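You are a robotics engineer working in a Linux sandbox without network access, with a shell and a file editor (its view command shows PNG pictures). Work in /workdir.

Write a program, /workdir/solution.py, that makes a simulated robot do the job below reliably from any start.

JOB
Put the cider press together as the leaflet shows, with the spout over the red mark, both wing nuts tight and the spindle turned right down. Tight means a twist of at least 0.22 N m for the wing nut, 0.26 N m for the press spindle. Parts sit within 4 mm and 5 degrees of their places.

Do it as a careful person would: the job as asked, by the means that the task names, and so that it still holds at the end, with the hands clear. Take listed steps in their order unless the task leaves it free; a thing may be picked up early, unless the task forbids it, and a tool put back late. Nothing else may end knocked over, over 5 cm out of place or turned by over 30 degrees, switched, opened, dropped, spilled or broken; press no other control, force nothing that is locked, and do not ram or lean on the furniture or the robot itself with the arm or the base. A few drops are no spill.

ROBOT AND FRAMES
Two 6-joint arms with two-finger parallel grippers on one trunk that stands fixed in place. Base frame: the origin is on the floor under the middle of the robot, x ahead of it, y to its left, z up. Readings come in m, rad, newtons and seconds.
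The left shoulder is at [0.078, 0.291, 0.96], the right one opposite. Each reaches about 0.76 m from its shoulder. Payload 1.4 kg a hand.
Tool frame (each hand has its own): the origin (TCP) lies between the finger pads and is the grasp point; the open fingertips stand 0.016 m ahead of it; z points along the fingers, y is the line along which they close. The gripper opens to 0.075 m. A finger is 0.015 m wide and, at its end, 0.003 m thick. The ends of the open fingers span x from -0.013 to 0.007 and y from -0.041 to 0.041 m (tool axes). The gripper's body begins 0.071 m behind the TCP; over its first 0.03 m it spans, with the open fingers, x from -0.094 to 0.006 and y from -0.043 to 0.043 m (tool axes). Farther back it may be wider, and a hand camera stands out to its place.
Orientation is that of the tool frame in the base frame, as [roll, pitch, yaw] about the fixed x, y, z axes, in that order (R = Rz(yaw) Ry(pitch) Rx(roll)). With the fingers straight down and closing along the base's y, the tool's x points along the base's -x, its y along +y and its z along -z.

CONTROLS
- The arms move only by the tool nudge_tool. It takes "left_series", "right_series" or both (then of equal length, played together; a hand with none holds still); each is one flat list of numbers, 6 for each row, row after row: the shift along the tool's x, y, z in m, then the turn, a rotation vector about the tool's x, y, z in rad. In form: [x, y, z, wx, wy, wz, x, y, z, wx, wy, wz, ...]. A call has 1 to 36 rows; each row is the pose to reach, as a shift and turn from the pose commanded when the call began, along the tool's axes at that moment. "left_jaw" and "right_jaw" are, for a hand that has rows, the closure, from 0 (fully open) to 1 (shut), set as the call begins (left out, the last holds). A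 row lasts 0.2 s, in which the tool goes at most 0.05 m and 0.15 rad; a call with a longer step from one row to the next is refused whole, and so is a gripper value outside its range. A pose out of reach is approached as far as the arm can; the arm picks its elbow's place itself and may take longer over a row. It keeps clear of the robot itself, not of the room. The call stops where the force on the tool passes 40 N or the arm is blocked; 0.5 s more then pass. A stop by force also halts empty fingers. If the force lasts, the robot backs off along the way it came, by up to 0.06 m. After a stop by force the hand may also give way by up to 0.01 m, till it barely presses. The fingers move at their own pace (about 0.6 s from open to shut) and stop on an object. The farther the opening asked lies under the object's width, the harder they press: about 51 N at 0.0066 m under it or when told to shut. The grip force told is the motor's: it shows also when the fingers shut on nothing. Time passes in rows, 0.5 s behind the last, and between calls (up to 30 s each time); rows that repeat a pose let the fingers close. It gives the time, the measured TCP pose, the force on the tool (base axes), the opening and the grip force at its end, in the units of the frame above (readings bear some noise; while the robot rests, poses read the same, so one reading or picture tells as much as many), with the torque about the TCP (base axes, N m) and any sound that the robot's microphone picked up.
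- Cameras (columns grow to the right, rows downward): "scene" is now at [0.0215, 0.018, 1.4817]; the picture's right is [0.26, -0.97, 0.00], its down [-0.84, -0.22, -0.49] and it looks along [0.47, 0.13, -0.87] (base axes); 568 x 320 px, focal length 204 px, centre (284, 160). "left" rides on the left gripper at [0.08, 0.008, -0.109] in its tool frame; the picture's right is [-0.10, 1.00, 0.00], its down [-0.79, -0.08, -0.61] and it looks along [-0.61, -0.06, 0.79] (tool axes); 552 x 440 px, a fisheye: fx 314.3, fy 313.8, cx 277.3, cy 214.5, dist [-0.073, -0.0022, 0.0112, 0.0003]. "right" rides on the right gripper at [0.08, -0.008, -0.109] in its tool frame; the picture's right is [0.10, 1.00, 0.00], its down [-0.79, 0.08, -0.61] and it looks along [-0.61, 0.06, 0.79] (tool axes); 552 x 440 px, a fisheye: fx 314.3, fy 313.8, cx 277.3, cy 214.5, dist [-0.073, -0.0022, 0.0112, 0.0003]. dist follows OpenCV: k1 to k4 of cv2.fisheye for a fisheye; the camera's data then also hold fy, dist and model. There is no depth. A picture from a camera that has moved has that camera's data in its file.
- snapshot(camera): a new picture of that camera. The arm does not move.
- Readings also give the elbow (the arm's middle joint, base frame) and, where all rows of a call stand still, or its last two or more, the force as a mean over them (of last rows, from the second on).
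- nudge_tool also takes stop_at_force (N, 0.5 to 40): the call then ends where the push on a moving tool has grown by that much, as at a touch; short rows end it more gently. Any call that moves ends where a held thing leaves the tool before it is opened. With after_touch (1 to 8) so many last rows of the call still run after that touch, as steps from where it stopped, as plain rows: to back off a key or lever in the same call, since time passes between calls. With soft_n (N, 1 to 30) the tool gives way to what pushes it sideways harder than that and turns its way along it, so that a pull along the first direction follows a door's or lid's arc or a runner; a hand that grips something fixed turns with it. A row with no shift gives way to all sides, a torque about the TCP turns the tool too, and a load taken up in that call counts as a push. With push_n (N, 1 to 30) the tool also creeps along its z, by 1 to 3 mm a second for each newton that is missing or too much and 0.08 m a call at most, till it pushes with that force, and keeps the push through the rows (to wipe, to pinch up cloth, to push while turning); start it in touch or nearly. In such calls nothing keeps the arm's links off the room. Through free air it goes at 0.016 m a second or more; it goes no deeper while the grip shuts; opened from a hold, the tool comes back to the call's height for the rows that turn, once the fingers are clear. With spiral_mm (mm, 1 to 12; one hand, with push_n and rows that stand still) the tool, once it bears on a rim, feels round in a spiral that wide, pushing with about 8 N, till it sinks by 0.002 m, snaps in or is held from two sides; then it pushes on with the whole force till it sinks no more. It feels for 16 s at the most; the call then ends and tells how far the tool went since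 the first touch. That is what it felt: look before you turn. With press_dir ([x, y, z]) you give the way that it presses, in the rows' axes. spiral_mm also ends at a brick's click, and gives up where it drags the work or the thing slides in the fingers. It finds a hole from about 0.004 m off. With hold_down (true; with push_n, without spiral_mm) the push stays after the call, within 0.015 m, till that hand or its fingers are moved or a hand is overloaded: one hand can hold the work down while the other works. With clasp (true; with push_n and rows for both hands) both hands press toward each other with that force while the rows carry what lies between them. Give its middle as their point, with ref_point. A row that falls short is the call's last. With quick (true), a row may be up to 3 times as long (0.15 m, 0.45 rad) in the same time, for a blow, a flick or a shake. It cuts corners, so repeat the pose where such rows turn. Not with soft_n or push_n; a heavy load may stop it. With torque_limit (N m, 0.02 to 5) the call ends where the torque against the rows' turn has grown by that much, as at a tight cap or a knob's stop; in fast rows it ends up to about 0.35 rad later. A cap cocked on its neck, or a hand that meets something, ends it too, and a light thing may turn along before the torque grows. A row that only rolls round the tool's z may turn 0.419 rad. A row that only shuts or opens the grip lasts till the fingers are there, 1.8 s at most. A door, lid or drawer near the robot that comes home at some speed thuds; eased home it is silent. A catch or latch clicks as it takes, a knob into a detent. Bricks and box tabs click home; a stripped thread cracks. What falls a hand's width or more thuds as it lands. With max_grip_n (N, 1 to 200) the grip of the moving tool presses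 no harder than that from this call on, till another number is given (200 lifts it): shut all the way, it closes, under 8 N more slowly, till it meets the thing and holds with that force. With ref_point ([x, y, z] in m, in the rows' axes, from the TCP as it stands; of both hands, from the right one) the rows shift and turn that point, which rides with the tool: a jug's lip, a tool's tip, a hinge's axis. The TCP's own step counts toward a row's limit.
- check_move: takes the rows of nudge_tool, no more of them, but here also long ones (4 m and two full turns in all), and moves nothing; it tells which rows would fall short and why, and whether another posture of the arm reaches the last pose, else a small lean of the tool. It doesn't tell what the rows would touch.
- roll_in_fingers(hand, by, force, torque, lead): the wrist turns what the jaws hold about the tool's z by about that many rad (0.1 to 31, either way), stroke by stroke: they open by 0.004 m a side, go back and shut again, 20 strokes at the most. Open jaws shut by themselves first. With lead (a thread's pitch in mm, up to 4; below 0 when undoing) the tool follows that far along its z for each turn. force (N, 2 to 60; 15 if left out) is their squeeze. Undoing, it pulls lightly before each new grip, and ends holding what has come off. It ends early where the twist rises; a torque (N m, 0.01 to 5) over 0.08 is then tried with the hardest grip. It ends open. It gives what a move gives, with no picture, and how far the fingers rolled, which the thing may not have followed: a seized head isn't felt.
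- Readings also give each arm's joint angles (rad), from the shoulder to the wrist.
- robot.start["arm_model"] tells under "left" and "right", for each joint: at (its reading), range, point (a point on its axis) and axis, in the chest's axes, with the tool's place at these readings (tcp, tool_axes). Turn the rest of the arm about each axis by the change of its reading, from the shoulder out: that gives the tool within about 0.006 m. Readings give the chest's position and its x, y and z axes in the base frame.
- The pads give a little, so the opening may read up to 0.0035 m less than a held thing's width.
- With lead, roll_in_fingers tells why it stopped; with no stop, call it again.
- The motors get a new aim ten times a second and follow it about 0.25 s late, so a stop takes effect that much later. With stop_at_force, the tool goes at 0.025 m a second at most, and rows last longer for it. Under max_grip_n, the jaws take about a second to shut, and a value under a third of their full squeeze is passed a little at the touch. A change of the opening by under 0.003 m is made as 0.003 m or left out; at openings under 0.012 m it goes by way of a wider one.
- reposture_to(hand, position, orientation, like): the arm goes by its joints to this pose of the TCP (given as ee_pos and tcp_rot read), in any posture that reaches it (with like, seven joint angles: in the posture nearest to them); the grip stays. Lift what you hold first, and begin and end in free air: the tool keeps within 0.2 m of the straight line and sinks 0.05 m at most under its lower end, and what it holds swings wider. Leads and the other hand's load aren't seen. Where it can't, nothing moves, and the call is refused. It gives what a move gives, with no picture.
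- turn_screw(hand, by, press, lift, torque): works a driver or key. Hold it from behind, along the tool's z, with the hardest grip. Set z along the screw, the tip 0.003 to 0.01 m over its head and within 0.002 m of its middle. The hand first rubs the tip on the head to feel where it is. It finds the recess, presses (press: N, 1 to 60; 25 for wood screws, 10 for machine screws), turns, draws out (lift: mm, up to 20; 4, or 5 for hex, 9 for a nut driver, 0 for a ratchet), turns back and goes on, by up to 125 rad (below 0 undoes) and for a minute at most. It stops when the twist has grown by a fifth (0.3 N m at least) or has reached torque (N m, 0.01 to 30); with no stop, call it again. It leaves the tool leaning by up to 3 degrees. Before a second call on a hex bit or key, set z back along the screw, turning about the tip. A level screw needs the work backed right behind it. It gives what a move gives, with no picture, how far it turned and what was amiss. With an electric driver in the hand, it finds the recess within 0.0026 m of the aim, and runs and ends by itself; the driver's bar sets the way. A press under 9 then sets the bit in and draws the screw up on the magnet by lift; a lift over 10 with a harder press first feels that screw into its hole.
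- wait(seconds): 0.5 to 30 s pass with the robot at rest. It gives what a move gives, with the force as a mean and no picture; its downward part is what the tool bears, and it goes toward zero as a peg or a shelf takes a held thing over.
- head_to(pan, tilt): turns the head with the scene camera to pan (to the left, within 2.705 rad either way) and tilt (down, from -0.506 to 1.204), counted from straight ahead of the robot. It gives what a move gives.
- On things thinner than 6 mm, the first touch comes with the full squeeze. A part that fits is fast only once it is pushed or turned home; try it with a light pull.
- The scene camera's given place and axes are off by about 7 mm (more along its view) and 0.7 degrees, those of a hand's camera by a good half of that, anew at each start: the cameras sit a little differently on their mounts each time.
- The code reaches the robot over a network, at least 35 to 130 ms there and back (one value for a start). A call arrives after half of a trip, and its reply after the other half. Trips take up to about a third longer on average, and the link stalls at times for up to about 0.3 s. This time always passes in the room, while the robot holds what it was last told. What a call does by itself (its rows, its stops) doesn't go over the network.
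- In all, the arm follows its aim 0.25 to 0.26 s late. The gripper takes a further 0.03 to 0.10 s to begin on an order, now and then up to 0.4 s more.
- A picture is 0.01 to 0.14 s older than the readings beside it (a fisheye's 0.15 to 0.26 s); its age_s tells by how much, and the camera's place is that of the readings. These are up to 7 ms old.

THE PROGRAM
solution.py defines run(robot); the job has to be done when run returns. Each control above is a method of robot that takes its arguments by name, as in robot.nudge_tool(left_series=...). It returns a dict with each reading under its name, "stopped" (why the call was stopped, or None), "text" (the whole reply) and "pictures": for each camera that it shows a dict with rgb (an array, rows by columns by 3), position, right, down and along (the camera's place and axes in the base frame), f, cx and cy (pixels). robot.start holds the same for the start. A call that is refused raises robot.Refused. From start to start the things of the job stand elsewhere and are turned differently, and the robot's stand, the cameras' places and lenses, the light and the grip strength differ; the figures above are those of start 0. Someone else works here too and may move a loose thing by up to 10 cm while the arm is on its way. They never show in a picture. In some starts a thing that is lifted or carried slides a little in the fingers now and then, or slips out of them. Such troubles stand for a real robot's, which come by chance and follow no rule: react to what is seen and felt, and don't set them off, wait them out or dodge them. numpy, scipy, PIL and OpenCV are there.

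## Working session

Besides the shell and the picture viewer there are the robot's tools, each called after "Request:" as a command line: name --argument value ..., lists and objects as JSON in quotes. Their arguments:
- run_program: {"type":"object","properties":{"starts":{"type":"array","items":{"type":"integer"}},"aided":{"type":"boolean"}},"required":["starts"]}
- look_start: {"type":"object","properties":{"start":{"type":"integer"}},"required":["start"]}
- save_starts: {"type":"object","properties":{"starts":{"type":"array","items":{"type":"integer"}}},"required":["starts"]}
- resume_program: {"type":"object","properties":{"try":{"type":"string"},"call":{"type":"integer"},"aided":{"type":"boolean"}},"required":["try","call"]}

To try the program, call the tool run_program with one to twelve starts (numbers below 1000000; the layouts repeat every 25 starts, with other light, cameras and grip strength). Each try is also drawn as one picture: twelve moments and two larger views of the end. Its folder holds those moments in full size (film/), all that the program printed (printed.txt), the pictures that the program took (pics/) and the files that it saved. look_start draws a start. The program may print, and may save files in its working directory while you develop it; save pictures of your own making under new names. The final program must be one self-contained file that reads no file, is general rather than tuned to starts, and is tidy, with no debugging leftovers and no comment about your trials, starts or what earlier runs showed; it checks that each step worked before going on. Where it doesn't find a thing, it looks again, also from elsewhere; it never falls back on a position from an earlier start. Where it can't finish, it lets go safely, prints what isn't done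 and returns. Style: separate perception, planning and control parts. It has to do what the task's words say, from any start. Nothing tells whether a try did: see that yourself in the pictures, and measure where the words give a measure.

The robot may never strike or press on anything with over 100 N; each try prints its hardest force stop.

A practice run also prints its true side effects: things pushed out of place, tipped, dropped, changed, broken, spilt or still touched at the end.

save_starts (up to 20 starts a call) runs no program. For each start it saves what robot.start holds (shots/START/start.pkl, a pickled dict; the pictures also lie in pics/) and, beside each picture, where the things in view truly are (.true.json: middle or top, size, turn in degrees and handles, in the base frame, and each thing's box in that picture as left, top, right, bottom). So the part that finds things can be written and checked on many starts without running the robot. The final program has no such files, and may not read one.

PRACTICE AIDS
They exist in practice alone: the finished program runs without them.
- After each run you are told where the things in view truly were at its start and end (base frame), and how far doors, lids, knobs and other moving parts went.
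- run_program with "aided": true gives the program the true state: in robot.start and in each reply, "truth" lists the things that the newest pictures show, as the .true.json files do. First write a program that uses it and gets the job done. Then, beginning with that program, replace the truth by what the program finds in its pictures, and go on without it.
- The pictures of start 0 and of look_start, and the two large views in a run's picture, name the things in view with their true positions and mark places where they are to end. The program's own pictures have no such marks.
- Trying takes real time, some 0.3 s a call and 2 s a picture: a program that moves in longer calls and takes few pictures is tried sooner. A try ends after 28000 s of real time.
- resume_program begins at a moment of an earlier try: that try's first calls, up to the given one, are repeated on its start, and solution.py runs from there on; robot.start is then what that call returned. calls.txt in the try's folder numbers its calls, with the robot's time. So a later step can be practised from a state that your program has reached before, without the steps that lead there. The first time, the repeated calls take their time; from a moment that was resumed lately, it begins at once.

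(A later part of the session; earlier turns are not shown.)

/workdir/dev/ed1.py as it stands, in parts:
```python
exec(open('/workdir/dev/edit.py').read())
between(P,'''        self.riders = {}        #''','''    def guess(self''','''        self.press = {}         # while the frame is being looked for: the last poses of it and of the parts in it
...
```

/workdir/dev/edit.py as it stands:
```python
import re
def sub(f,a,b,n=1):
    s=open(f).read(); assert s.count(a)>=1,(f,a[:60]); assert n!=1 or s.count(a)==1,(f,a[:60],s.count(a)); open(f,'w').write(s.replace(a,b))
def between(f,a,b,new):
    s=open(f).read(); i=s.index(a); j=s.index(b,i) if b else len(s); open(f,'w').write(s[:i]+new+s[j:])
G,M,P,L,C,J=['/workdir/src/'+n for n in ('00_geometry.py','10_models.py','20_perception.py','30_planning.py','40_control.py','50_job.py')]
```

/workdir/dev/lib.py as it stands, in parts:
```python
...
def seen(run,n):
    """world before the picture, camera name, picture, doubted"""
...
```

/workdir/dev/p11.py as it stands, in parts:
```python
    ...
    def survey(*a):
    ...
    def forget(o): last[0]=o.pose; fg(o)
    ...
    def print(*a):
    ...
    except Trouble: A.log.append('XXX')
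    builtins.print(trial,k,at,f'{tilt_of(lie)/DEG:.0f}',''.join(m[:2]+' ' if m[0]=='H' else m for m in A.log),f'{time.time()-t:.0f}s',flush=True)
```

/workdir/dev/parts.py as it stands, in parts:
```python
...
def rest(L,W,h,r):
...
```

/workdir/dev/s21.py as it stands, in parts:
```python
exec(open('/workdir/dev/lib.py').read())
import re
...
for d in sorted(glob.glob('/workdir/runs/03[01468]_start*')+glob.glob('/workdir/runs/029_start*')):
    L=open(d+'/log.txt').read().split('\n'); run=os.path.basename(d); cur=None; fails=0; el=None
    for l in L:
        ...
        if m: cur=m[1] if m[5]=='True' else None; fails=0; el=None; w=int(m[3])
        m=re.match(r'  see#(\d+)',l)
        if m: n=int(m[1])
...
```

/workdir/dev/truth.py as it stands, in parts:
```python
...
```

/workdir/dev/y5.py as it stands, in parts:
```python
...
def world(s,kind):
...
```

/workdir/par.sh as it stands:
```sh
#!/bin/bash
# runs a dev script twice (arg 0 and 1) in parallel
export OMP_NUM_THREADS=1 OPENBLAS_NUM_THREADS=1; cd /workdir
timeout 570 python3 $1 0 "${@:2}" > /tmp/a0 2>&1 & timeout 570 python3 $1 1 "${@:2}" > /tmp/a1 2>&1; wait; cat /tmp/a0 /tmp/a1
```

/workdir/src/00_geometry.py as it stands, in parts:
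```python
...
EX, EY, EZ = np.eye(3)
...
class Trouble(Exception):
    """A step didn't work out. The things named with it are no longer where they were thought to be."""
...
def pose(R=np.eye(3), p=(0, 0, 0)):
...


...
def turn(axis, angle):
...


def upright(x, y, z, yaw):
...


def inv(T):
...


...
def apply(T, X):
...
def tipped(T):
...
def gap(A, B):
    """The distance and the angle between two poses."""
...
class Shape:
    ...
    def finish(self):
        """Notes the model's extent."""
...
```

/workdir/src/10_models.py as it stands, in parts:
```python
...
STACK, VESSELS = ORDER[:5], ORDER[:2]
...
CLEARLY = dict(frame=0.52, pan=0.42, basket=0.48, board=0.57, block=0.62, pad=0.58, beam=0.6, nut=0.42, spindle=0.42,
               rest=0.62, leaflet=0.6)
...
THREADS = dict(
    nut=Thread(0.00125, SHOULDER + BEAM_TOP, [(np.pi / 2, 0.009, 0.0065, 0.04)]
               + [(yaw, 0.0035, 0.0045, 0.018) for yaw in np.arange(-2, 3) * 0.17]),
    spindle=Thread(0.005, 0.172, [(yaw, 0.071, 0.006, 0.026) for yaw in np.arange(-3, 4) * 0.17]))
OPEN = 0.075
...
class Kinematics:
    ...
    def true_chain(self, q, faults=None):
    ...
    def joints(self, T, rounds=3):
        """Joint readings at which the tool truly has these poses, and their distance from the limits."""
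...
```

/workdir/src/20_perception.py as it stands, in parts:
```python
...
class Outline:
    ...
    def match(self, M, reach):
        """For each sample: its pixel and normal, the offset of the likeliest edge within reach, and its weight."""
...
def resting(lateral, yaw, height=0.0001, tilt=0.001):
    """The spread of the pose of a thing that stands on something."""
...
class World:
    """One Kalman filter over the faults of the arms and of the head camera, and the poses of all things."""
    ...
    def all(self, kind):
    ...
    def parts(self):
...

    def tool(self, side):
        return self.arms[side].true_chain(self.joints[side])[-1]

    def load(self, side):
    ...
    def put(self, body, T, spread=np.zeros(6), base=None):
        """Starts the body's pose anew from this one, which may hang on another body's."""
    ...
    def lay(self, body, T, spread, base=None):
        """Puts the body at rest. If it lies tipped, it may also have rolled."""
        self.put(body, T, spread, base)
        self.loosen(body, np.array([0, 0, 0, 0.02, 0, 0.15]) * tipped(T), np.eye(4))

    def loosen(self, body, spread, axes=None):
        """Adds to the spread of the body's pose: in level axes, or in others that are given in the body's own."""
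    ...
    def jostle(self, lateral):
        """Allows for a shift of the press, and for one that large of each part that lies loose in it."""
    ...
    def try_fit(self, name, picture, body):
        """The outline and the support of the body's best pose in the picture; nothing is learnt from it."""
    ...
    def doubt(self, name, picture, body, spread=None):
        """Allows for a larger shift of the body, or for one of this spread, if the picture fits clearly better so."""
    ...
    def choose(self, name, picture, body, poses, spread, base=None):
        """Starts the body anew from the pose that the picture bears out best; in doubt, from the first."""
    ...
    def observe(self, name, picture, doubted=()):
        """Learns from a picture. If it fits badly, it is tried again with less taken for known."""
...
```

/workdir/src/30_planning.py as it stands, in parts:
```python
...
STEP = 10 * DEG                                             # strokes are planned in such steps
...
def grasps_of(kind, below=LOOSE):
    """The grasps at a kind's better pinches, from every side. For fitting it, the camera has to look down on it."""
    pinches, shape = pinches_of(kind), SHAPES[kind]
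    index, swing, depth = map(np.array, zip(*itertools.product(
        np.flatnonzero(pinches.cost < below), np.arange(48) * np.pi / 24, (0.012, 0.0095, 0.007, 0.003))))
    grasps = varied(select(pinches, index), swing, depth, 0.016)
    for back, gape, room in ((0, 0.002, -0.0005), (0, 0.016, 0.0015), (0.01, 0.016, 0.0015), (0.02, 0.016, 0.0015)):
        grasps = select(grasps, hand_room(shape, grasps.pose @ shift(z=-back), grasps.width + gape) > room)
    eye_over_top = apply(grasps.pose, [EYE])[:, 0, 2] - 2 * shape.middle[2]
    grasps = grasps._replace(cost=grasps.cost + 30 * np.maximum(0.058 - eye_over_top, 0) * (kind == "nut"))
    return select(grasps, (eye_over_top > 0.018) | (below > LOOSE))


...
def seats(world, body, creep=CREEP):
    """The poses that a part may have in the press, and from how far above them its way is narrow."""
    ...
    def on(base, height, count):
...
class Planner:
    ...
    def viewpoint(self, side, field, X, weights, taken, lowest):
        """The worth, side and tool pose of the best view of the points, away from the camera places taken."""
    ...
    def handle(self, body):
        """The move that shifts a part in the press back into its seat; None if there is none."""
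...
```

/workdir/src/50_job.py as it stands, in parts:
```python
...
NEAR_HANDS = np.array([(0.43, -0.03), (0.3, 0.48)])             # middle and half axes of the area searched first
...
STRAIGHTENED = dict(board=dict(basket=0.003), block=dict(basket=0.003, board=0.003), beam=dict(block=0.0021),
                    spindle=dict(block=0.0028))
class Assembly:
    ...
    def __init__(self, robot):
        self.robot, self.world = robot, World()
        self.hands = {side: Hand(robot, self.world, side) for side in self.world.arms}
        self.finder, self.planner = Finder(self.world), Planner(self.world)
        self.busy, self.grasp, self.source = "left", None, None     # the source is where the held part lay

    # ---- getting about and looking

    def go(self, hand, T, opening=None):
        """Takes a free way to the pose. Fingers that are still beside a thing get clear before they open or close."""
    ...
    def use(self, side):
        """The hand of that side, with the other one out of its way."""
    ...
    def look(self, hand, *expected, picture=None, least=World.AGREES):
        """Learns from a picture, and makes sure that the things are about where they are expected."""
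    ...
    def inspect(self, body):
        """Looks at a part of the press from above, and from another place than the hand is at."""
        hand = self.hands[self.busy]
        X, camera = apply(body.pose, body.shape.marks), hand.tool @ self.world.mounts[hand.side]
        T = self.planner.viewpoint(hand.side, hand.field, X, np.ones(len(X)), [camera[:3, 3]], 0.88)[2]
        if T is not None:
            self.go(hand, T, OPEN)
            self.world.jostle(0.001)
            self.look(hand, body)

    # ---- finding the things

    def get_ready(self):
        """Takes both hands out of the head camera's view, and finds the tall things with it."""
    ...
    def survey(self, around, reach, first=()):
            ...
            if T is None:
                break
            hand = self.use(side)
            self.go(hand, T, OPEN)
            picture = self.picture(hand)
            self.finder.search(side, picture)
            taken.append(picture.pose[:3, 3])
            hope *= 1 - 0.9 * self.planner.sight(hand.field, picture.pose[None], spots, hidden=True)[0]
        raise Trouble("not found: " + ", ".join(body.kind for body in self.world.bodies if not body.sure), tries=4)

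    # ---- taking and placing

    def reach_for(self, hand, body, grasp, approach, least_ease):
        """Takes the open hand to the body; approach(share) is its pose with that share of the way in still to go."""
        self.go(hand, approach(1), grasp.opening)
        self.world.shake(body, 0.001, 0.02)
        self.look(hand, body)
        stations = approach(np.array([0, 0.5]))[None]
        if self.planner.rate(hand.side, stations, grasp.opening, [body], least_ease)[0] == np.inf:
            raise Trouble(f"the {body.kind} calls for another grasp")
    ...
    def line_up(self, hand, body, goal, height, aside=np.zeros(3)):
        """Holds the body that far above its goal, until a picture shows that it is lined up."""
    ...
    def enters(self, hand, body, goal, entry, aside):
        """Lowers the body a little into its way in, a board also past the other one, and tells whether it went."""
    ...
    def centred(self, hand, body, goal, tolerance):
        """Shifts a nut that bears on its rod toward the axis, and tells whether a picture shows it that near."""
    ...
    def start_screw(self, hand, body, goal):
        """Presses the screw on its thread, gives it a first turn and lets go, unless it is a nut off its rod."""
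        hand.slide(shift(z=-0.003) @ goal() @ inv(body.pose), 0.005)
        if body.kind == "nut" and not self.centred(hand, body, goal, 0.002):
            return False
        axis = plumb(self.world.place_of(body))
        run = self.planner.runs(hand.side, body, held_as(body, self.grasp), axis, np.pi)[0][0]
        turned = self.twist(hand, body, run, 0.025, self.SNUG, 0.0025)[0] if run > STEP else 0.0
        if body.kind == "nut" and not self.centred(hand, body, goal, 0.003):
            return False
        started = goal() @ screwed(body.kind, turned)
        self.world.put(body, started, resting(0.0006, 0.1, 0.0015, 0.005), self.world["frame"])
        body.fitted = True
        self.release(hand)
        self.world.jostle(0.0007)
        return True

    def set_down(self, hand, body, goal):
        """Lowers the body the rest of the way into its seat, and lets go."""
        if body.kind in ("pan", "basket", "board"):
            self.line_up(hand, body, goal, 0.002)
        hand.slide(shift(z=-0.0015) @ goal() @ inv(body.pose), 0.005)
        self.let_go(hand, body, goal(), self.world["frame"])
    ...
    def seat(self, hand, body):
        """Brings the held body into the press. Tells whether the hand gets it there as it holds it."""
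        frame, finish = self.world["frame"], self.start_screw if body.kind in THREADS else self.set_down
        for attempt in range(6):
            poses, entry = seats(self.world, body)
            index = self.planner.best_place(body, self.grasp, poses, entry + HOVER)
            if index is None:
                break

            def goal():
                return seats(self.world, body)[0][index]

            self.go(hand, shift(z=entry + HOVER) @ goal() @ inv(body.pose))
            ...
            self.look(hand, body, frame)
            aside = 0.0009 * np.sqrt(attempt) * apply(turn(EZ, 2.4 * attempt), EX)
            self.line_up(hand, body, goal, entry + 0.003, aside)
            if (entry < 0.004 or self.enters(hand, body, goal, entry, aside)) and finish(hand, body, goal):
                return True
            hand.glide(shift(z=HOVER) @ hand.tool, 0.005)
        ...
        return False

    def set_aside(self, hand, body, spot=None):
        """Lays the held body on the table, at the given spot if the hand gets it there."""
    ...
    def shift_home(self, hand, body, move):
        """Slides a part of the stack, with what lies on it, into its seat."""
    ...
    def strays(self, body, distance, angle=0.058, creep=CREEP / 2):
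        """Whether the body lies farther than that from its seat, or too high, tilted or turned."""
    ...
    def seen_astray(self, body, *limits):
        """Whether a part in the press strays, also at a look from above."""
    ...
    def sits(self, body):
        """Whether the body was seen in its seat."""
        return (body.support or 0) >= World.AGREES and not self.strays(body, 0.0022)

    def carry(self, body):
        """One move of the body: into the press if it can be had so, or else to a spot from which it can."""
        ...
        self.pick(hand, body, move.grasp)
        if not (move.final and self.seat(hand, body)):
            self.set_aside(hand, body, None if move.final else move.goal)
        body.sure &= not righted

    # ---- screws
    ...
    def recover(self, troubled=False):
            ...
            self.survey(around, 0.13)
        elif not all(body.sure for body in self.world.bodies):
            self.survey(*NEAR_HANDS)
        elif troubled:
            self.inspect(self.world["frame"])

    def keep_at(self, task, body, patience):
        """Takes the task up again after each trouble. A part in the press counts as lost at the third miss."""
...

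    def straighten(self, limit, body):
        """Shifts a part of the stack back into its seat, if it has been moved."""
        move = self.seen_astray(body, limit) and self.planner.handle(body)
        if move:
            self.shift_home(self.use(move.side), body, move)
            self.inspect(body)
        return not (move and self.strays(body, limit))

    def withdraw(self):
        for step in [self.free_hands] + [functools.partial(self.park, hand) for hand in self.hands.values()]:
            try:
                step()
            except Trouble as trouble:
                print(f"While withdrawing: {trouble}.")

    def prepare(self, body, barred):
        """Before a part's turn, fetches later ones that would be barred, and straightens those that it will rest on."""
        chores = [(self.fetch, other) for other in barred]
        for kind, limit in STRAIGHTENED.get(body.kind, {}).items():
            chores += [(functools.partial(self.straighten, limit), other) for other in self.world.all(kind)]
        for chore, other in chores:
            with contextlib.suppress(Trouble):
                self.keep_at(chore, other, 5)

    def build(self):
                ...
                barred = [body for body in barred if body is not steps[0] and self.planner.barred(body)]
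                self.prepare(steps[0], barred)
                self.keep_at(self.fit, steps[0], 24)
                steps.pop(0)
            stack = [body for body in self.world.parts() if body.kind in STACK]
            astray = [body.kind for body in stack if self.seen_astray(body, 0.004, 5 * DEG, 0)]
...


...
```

```bash
cd /workdir && python3 - <<'E'
exec(open('dev/edit.py').read())
# perception
sub(P, '''        """Puts the body at rest. If it lies tipped, it may also have rolled."""
        self.put(body, T, spread, base)
        self.loosen(body, np.array([0, 0, 0, 0.02, 0, 0.15]) * tipped(T), np.eye(4))
''', '''        """Puts the body at rest. If it lies on its side, it may also have rolled."""
        self.put(body, T, spread, base)
        self.loosen(body, [0, 0, 0, 0.02 * tipped(T), 0, 0.15 * (abs(T[2, 2]) < 0.4)], np.eye(4))
''')
sub(P, '''    def tool(self, side):
        return self.arms[side].true_chain(self.joints[side])[-1]
''', '''    def uppermost(self):
        """The parts of the stack on which nothing lies yet."""
        fitted = [body for body in self.parts() if body.fitted]
        return [body for body in fitted if body.kind == fitted[-1].kind and body.kind in STACK]

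    def tool(self, side):
        return self.arms[side].true_chain(self.joints[side])[-1]
''')
# planning
sub(L, '''30 * np.maximum(0.058 - eye_over_top, 0) * (kind == "nut"))''', '''30 * np.maximum(0.058 - eye_over_top, 0) * (kind != "spindle"))''')
# job
sub(J, '''        self.busy, self.grasp, self.source = "left", None, None     # the source is where the held part lay
''', '''        self.busy, self.grasp, self.source = "left", None, None     # the source is where the held part lay
        self.mended = []        # the parts that have needed straightening during this step, once for each time
''')
sub(J, '''        hand = self.hands[self.busy]
        X, camera = apply(body.pose, body.shape.marks), hand.tool @ self.world.mounts[hand.side]
        T = self.planner.viewpoint(hand.side, hand.field, X, np.ones(len(X)), [camera[:3, 3]], 0.88)[2]
        if T is not None:
            self.go(hand, T, OPEN)
            self.world.jostle(0.001)
            self.look(hand, body)
''', '''        hand = self.hands[self.busy]
        X, camera = apply(body.pose, body.shape.bulk), hand.tool @ self.world.mounts[hand.side]
        T = self.planner.viewpoint(hand.side, hand.field, X, np.ones(len(X)), [camera[:3, 3]], 0.88)[2]
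        if T is not None:
            self.go(hand, T, OPEN)
        self.world.jostle(0.001)
        picture = self.picture(hand)
        for part in self.world.uppermost():
            self.world.doubt(hand.side, picture, part, resting(0.005, 0.15))
        self.look(hand, self.world["frame"], picture=picture)
''')
sub(J, '''        for attempt in range(6):
            poses, entry''', '''        for attempt in range(6 if body.kind in THREADS else 4):
            poses, entry''')
sub(J, '''            aside = 0.0009 * np.sqrt(attempt) * apply(turn(EZ, 2.4 * attempt), EX)
            self.line_up(hand, body, goal, entry + 0.003, aside)
            if (entry < 0.004 or self.enters(hand, body, goal, entry, aside)) and finish(hand, body, goal):
''', '''            shallow = entry < 0.004
            aside = 0.0009 * np.sqrt(0 if shallow else attempt) * apply(turn(EZ, 2.4 * attempt), EX)
            self.line_up(hand, body, goal, entry + 0.003, aside)
            if (shallow or self.enters(hand, body, goal, entry, aside)) and finish(hand, body, goal):
''')
sub(J, "not self.centred(hand, body, goal, 0.003):", "not self.centred(hand, body, goal, 0.003 if turned > 2 * STEP else 0.0015):")
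sub(J, '''        """Whether the body was seen in its seat."""
        return (body.support or 0) >= World.AGREES and not self.strays(body, 0.0022)
''', '''        """Whether the body is seen in its seat, after a second look from above."""
        support = body.support or 0
        self.inspect(body)
        return max(support, body.support or 0) >= World.AGREES and not self.strays(body, 0.0022)
''')
sub(J, '''        if not (move.final and self.seat(hand, body)):
            self.set_aside(hand, body, None if move.final else move.goal)
        body.sure &= not righted
''', '''        if not move.final:
            self.set_aside(hand, body, move.goal)
            body.sure &= not righted
        elif not self.seat(hand, body):
            self.source = None
            raise Trouble(f"the {body.kind} doesn't go in as it is held", tries=3)
''')
sub(J, '''            return True
        self.carry(body)
        return False

    def fetch''', '''            return True
        limits = {} if body.fitted else STRAIGHTENED.get(body.kind, {})
        if not any(self.straighten(other, limit) for kind, limit in limits.items() for other in self.world.all(kind)):
            self.carry(body)
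        return False

    def fetch''')
sub(J, '''    def straighten(self, limit, body):
        """Shifts a part of the stack back into its seat, if it has been moved."""
        move = self.seen_astray(body, limit) and self.planner.handle(body)
        if move:
            self.shift_home(self.use(move.side), body, move)
            self.inspect(body)
        return not (move and self.strays(body, limit))
''', '''    def straighten(self, body, limit):
        """Shifts a part of the stack back into its seat if it has been moved, and tells whether it did."""
        if not body.fitted or not self.strays(body, limit) or self.mended.count(body) == 5:
            return False
        self.mended.append(body)
        move = self.seen_astray(body, limit) and self.planner.handle(body)
        if move:
            self.shift_home(self.use(move.side), body, move)
            self.inspect(body)
        return bool(move)
''')
sub(J, '''    def prepare(self, body, barred):
        """Before a part's turn, fetches later ones that would be barred, and straightens those that it will rest on."""
        chores = [(self.fetch, other) for other in barred]
        for kind, limit in STRAIGHTENED.get(body.kind, {}).items():
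            chores += [(functools.partial(self.straighten, limit), other) for other in self.world.all(kind)]
        for chore, other in chores:
            with contextlib.suppress(Trouble):
                self.keep_at(chore, other, 5)
''', '''    def step(self, body, barred):
        """Fits a part, after fetching those later ones that the hands couldn't get at once their turn has come."""
        for other in barred:
            with contextlib.suppress(Trouble):
                self.keep_at(self.fetch, other, 5)
        self.mended = []
        self.keep_at(self.fit, body, 40)
''')
sub(J, '''                self.prepare(steps[0], barred)
                self.keep_at(self.fit, steps[0], 24)
                steps.pop(0)
''', '''                self.step(steps[0], barred)
                steps = [body for body in self.world.parts() if not body.fitted]
''')
sub(J, "if not body.sure), tries=4)", "if not body.sure), tries=8)")
sub(J, '''    # ---- taking and placing
''', '''    def search_press(self, body):
        """Looks whether a missing part lies in its seat, or nearly so."""
        hand, frame = self.hands[self.busy], self.world["frame"]
        self.inspect(frame)
        picture, poses = self.picture(hand), seats(self.world, body)[0]
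        self.world.choose(hand.side, picture, body, poses, resting(0.004, 0.15, 0.003, 0.02), frame)
        if self.world.try_fit(hand.side, picture, body)[1] > max(CLEARLY[body.kind], 0.55):
            body.fitted = body.sure = True
            self.look(hand, body, picture=picture)
        else:
            self.finder.forget(body)

    # ---- taking and placing
''')
sub(J, '''        elif not all(body.sure for body in self.world.bodies):
            self.survey(*NEAR_HANDS)
''', '''        elif not all(body.sure for body in self.world.bodies):
            due = next((body for body in self.world.parts() if not body.fitted), None)
            if due and due.pose is None and self.world["frame"].sure:
                self.search_press(due)
            self.survey(*NEAR_HANDS)
''')
sub(J, '''        for step in [self.free_hands] + [functools.partial(self.park, hand) for hand in self.hands.values()]:
            try:
                step()
''', '''        for action in [self.free_hands] + [functools.partial(self.park, hand) for hand in self.hands.values()]:
            try:
                action()
''')
E
awk 'length>120' src/*.py; grep -n "def tipped" -A3 src/*.py
cat > dev/a23.py <<'E'
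"""wide doubt on recorded inspect pictures and on let_go pictures"""
exec(open('/workdir/dev/lib.py').read())
import re
rng=np.random.default_rng(0)
for d in sorted(glob.glob('/workdir/runs/03[468]_start*'))[int(sys.argv[1])::2]:
    run=os.path.basename(d)
    for l in open(d+'/log.txt'):
        m=re.match(r'  see#(\d+)',l)
        if m: n=int(m[1])
        if l.startswith('> inspect'):
            W,name,pic,dou=seen(run,n); top=W.uppermost()
            if not top: continue
            W.observe(name,pic,dou); ref={W.bodies.index(b):(inv(W['frame'].pose)@b.pose,b.support) for b in top}; out=[]
            for off in (0,1):
                W,name,pic,dou=seen(run,n); b=W.uppermost()[-1]; a=rng.uniform(0,7)
                b.pose=b.pose@upright(off*0.009*np.cos(a),off*0.009*np.sin(a),0,off*0.15*(b.kind not in('basket','pad')))
                t=time.time()
                for p in W.uppermost(): W.doubt(name,pic,p,resting(0.005,0.15))
                W.observe(name,pic,[W['frame']])
                out.append(' '.join(f"{gap(T,inv(W['frame'].pose)@W.bodies[i].pose)[0]*1e3:.1f}mm {s or 0:.2f}>{W.bodies[i].support or 0:.2f}" for i,(T,s) in ref.items()))
            print(run[:3],run[-3:],n,b.kind,' | '.join(out),f'{time.time()-t:.0f}s')
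E
./par.sh dev/a23.py
```

```text
src/00_geometry.py:105:def tipped(T):
src/00_geometry.py-106-    return tilt_of(T) > 0.5
src/00_geometry.py-107-
src/00_geometry.py-108-
034 211 287 pad 0.0mm 0.61>0.61 | 4.4mm 0.61>0.37 1s
034 211 314 pad 0.0mm 0.49>0.49 | 3.9mm 0.49>0.43 1s
036 241 112 pan 0.0mm 0.56>0.56 | 0.2mm 0.56>0.56 1s
036 241 266 pad 0.0mm 0.64>0.64 | 9.8mm 0.64>0.16 2s
```

```bash
cd /workdir && ls && wc -l src/*.py && cat dev/hooks.py && cat dev/full.py && cat build.sh par.sh
```

```text
__pycache__
build.sh
cache
dev
old
par.sh
pics
runs
shots
solution.py
src
start0
tools_list.py
view
   238 src/00_geometry.py
   385 src/10_models.py
   637 src/20_perception.py
   586 src/30_planning.py
   138 src/40_control.py
   536 src/50_job.py
  2520 total


# ---- dev hooks: logging, overlays, state dumps
import pickle, os, time, traceback
np.set_printoptions(precision=1, suppress=True, linewidth=200)
exec(open('/workdir/dev/truth.py').read())
LOGF = open('log.txt', 'w', buffering=1)
_print = print
def log(*a): _print(*a, file=LOGF)
def print(*a):
    log('PRINT', *a)
    if not str(a[0]).startswith('Trying'): _print(str(a[0])[:150])
T0 = time.time()
def overlay(pic, items, scale=2):
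    im = np.clip(255 * (pic.rgb[:, :, ::-1] / 255.) ** 0.75, 0, 255).astype(np.uint8)
    im = cv2.resize(im, None, fx=scale, fy=scale, interpolation=cv2.INTER_CUBIC)
    for i, (shape, M) in enumerate(items):
        o = Outline(pic, shape, M, items[:i] + items[i + 1:])
        if not len(o): continue
        px, n, off, w = o.match(M, 1.5)
        for p, ww in zip((px + 0.5) * scale - 0.5, w):
            u, v = int(round(p[0])), int(round(p[1]))
            im[max(v - 1, 0):v + 1, max(u - 1, 0):u + 1] = (0, 255, 0) if ww > 0.3 else (255, 0, 255)
    return im
SEEN = {}
class Spy:
    def __init__(s, robot, n=0): s.r = robot; s.start = robot.start; s.Refused = robot.Refused; s.n = n; s.truth = None; s.t = 0; s.verbose = False
    def __getattr__(s, name):
        def call(**k):
            r = getattr(s.r, name)(**k); s.n += 1; s.t = r.get('time', s.t)
            if name == 'snapshot': s.truth = r.get('truth'); s.last = r; SEEN.update({(t['name'], tuple(np.round(t['centre'], 2))): t for t in s.truth or [] if t['name'] in NAMES})
            side = 'left' if 'left_series' in k or k.get('hand') == 'left' else 'right'
            if name in ('nudge_tool', 'roll_in_fingers'):
                rows = np.array(k.get(side + '_series', [0] * 6)).reshape(-1, 6)
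                o = {a.replace(side + '_', ''): (round(b, 2) if isinstance(b, float) else b) for a, b in k.items() if 'series' not in a and a != 'press_dir'}
                extra = [l for l in r['text'].split('\n') if not l.startswith(('left', 'right', 'time', 'chest', 'head'))]
                log(f"#{s.n} {s.t:.0f}s {side[0]} n{len(rows)}", rows[-1, :3] * 1e3, rows[-1, 3:] / DEG, o or '', 'F', np.array(r[side + '_force']).round().astype(int), 'M', r[side + '_moment'], 'w', round(r[side + '_gripper_width'] * 1e3, 1), (r['stopped'] or '')[:60], r.get('sound') or '', [e[:80] for e in extra if not e.startswith('stopped')] or '')
            if s.verbose and name != 'snapshot': log('   TEXT', r['text'][:0], {k: v for k, v in r.items() if not k.startswith(('left_', 'right_', 'chest', 'head', 'time', 'text', 'pictures', 'truth')) and v})
            return r
        return call
os.makedirs('ov', exist_ok=True); os.makedirs('state', exist_ok=True)
SPY = None
def dump_world(W): return dict(faults={s: a.faults for s, a in W.arms.items()}, mounts=W.mounts, joints=W.joints, openings=W.openings, head=W.head_fault, cov=W.covariance.astype(np.float64), bodies=[{k: v for k, v in vars(b).items() if k != 'shape'} for b in W.bodies])
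def load_world(W, d):
    for s, a in W.arms.items(): a.faults = d['faults'][s]
    W.mounts, W.joints, W.openings, W.head_fault, W.covariance = d['mounts'], d['joints'], d['openings'], d['head'], np.pad(d['cov'], (0, len(W.covariance) - len(d['cov'])))
    for b, v in zip(W.bodies, d['bodies']): vars(b).update(v)
_observe = World.observe
def observe(W, name, picture, doubted=()):
    only = doubted
    before = {b: W.place_of(b) for b in W.known()}; t = time.process_time()
    pickle.dump((dump_world(W), name, [W.bodies.index(b) for b in only or []]), open(f'state/{SPY.n:03d}.pkl', 'wb'))
    _observe(W, name, picture, only)
    log(f'  see#{SPY.n}', ' '.join(f"{b.kind[:3]}{'*' * bool(b.hand)}{b.support:.2f}" + (f"({gap(before[b], W.place_of(b))[0] * 1e3:.1f}mm,{gap(before[b], W.place_of(b))[1] / DEG:.1f})" if b.hand or gap(before[b], W.place_of(b))[0] > 0.001 else '') for b in W.known() if b.support is not None), f'{time.process_time() - t:.1f}s')
    cv2.imwrite(f'ov/{SPY.n:03d}.jpg', overlay(picture, [(b.shape, M) for b, (M, _) in W.expected(name, picture).items()])[:700], [cv2.IMWRITE_JPEG_QUALITY, 88])
World.observe = observe
def truth_report(W, kinds):
    tr = SPY.truth or []
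    for t in tr:
        if NAMES.get(t['name']) in kinds and t['tilt'] < 30:
            n, T = true_pose(t); b = min(W.all(n), key=lambda b: gap(W.place_of(b), T)[0]); F = [true_pose(u)[1] for u in tr if u['name'] == 'press frame'] or [W['frame'].pose]
            log('  TRUE', n, 'in frame', (inv(F[0]) @ T)[:3, 3] * 1e3, round(yaw_of(inv(F[0]) @ T) / DEG), 'tilt', t['tilt'], 'est', (inv(W['frame'].pose) @ W.place_of(b))[:3, 3] * 1e3, round(yaw_of(inv(W['frame'].pose) @ W.place_of(b)) / DEG))
def save(A, tag):
    pickle.dump((dump_world(A.world), {s: {k: v.usable if k == 'field' else v for k, v in vars(h).items() if k in ('aim', 'reading', 'nominal_mount', 'opening', 'force', 'moment', 'field')} for s, h in A.hands.items()}, A.world.ground, SPY.n, getattr(A, 'extra', None)), open(f'state/{tag}.pkl', 'wb'))
    log('== saved', tag, 'call', SPY.n)
def restore(robot, path):
    global SPY
    w, hands, table, n, extra = pickle.load(open(path, 'rb'))
    SPY = Spy(robot, n); SPY.start = pickle.load(open('/workdir/shots/0/start.pkl', 'rb'))
    A = Assembly(SPY); load_world(A.world, w); A.world.ground = table; A.extra = extra
    for s, h in A.hands.items():
        h.field.usable = hands[s].pop('field', h.field.usable); vars(h).update(hands[s])
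    return A
def begin(robot):
    global SPY
    SPY = Spy(robot)
    return Assembly(SPY)
def rel(A, b):
    T = inv(A.world['frame'].pose) @ A.world.place_of(b); return f"{(T[:3, 3] * 1e3).round(1)} yaw {yaw_of(T) / DEG:.0f} tilt {tilt_of(T) / DEG:.1f}"
def true_rel(A, b):
    tr = [true_pose(t) for t in SPY.truth or [] if t['name'] in NAMES]; F = [T for n, T in tr if n == 'frame'] or [A.world['frame'].pose]
    mine = [T for n, T in tr if n == b.kind]
    if not mine or b.pose is None: return ''
    T = inv(F[0]) @ min(mine, key=lambda T: gap(T, A.world.place_of(b))[0]); return f"TRUE {(T[:3, 3] * 1e3).round().astype(int)} yaw {yaw_of(T) / DEG:.0f} tilt {tilt_of(T) / DEG:.0f}"
def traced(cls, name, show):
    f = getattr(cls, name)
    def g(s, *a, **k):
        t = time.process_time()
        try: r = f(s, *a, **k)
        except Trouble as e: log(f'!! {name}: {e}'); raise
        text = show(s, r, *a)
        if text: log(f'> {name}', text, f'({time.process_time() - t:.0f}s)' if cls is not Assembly and time.process_time() - t > 1.5 else '')
        return r
    setattr(cls, name, g)
def gtext(side, g, T=np.eye(4)): return f'{side[0]} w{g.width * 1e3:.0f} lean {180 - tilt_of(T @ g.pose) / DEG:.0f}'
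traced(Planner, 'transfer', lambda s, r, b, *a: b.kind + ' ' + (gtext(r.side, r.grasp, b.pose) + f' final {r.final}' if r else 'NONE'))
traced(Planner, 'righting', lambda s, r, b: f'{b.kind} from {tilt_of(b.pose) / DEG:.0f} ' + (gtext(r.side, r.grasp, b.pose) + f' to {tilt_of(r.goal) / DEG:.0f}' if r else 'NONE'))
traced(Planner, 'stroke', lambda s, r, b, *a: gtext(r[0], r[1]) + f' run {r[2] / DEG:.0f}')
traced(Route, 'find', lambda s, r: '')
traced(Assembly, 'line_up', lambda s, r, h, b, *a: rel(s, b))
traced(Assembly, 'enters', lambda s, r, h, b, *a: f'{r} ' + rel(s, b))
traced(Assembly, 'let_go', lambda s, r, h, b, *a: f'{b.kind} ' + rel(s, b) + ' ' + true_rel(s, b))
traced(Assembly, 'see_screw', lambda s, r, h, b, *a: rel(s, b) + ' ' + true_rel(s, b))
traced(Assembly, 'twist', lambda s, r, h, b, *a: f'{r[0] / DEG:.0f} of {a[0] / DEG:.0f} limit {a[2]} firm {r[1]}')
traced(Assembly, 'keep_at', lambda s, r, task, b, *a: (save(s, f'fit{s.world.bodies.index(b)}'), f'{b.kind} done at {SPY.t:.0f}s real {time.time() - T0:.0f} cpu {time.process_time():.0f}')[1] if task == s.fit else '')
def htext(r, b):
    if not r: return b.kind + ' NONE'
    D = r.way[-1]; m = apply(b.pose, b.shape.middle)
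    return b.kind + ' ' + gtext(r.side, r.grasp, b.pose) + f" c{r.grasp.cost:.1f} {'hop' if r.way[1, 2, 3] > 0.01 else 'drag'} {(apply(D, m) - m) * 1e3} {yaw_of(D) / DEG:.1f}"
traced(Planner, 'haul', lambda s, r, b, *a: htext(r, b))
traced(Planner, 'handle', lambda s, r, b: b.kind + ' ' + (gtext(r[0], r[1], b.pose) if r else 'NONE'))
traced(Assembly, 'shift_home', lambda s, r, h, b, m: '')
traced(Assembly, 'inspect', lambda s, r, b: f'{b.kind} ' + rel(s, b) + ' ' + true_rel(s, b))
traced(Assembly, 'straighten', lambda s, r, l, b: f'{b.kind} {r} ' + rel(s, b) + ' ' + true_rel(s, b))
traced(Assembly, 'centred', lambda s, r, h, b, *a: f'{r} ' + rel(s, b))
traced(Planner, 'hemmed', lambda s, r, *a: 'yes' if r else '')
traced(Planner, 'barred', lambda s, r, b: b.kind if r else '')
traced(Assembly, 'haul', lambda s, r, b, h: f'{b.kind} ' + rel(s, b) + ' ' + true_rel(s, b))
traced(Assembly, 'screw_down', lambda s, r, b: f'{r}')
def codes(W): return ''.join('.' if b.pose is None else b.kind[0].upper() if b.sure else b.kind[0] for b in W.bodies[:-1])
traced(Finder, 'search', lambda s, r, n, p: f'#{SPY.n} {n} {codes(s.world)} {(p.pose[:3, 3] * 100).round().astype(int)}')
traced(Assembly, 'survey', lambda s, r, *a: (save(s, f'survey{SPY.n}'), f'done at {SPY.t:.0f}s real {time.time() - T0:.0f} cpu {time.process_time():.0f}')[1])
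def restore_at(robot, run, saved, n):
    """resume at call n - 1, where n is a snapshot's number; the commanded pose is taken to be the reading"""
    A = restore(robot, f'/workdir/runs/{run}/state/{saved}.pkl'); SPY.n = n - 1
    d, name, _ = pickle.load(open(f'/workdir/runs/{run}/state/{n:03d}.pkl', 'rb')); load_world(A.world, d); A.busy = name
    for h in A.hands.values(): h._read(robot.start); h.aim = h.reading
    return A


def run(robot):
    try: begin(robot).build()
    except Exception: log(traceback.format_exc()); print(traceback.format_exc()[-150:])
    import resource; log('rss', resource.getrusage(0).ru_maxrss // 1024)
#!/bin/bash
# ./build.sh [extra files appended]  -> solution.py
cd /workdir; cat src/[0-9]*.py "$@" > solution.py; python3 -m py_compile solution.py
#!/bin/bash
# runs a dev script twice (arg 0 and 1) in parallel
export OMP_NUM_THREADS=1 OPENBLAS_NUM_THREADS=1; cd /workdir
timeout 570 python3 $1 0 "${@:2}" > /tmp/a0 2>&1 & timeout 570 python3 $1 1 "${@:2}" > /tmp/a1 2>&1; wait; cat /tmp/a0 /tmp/a1
```

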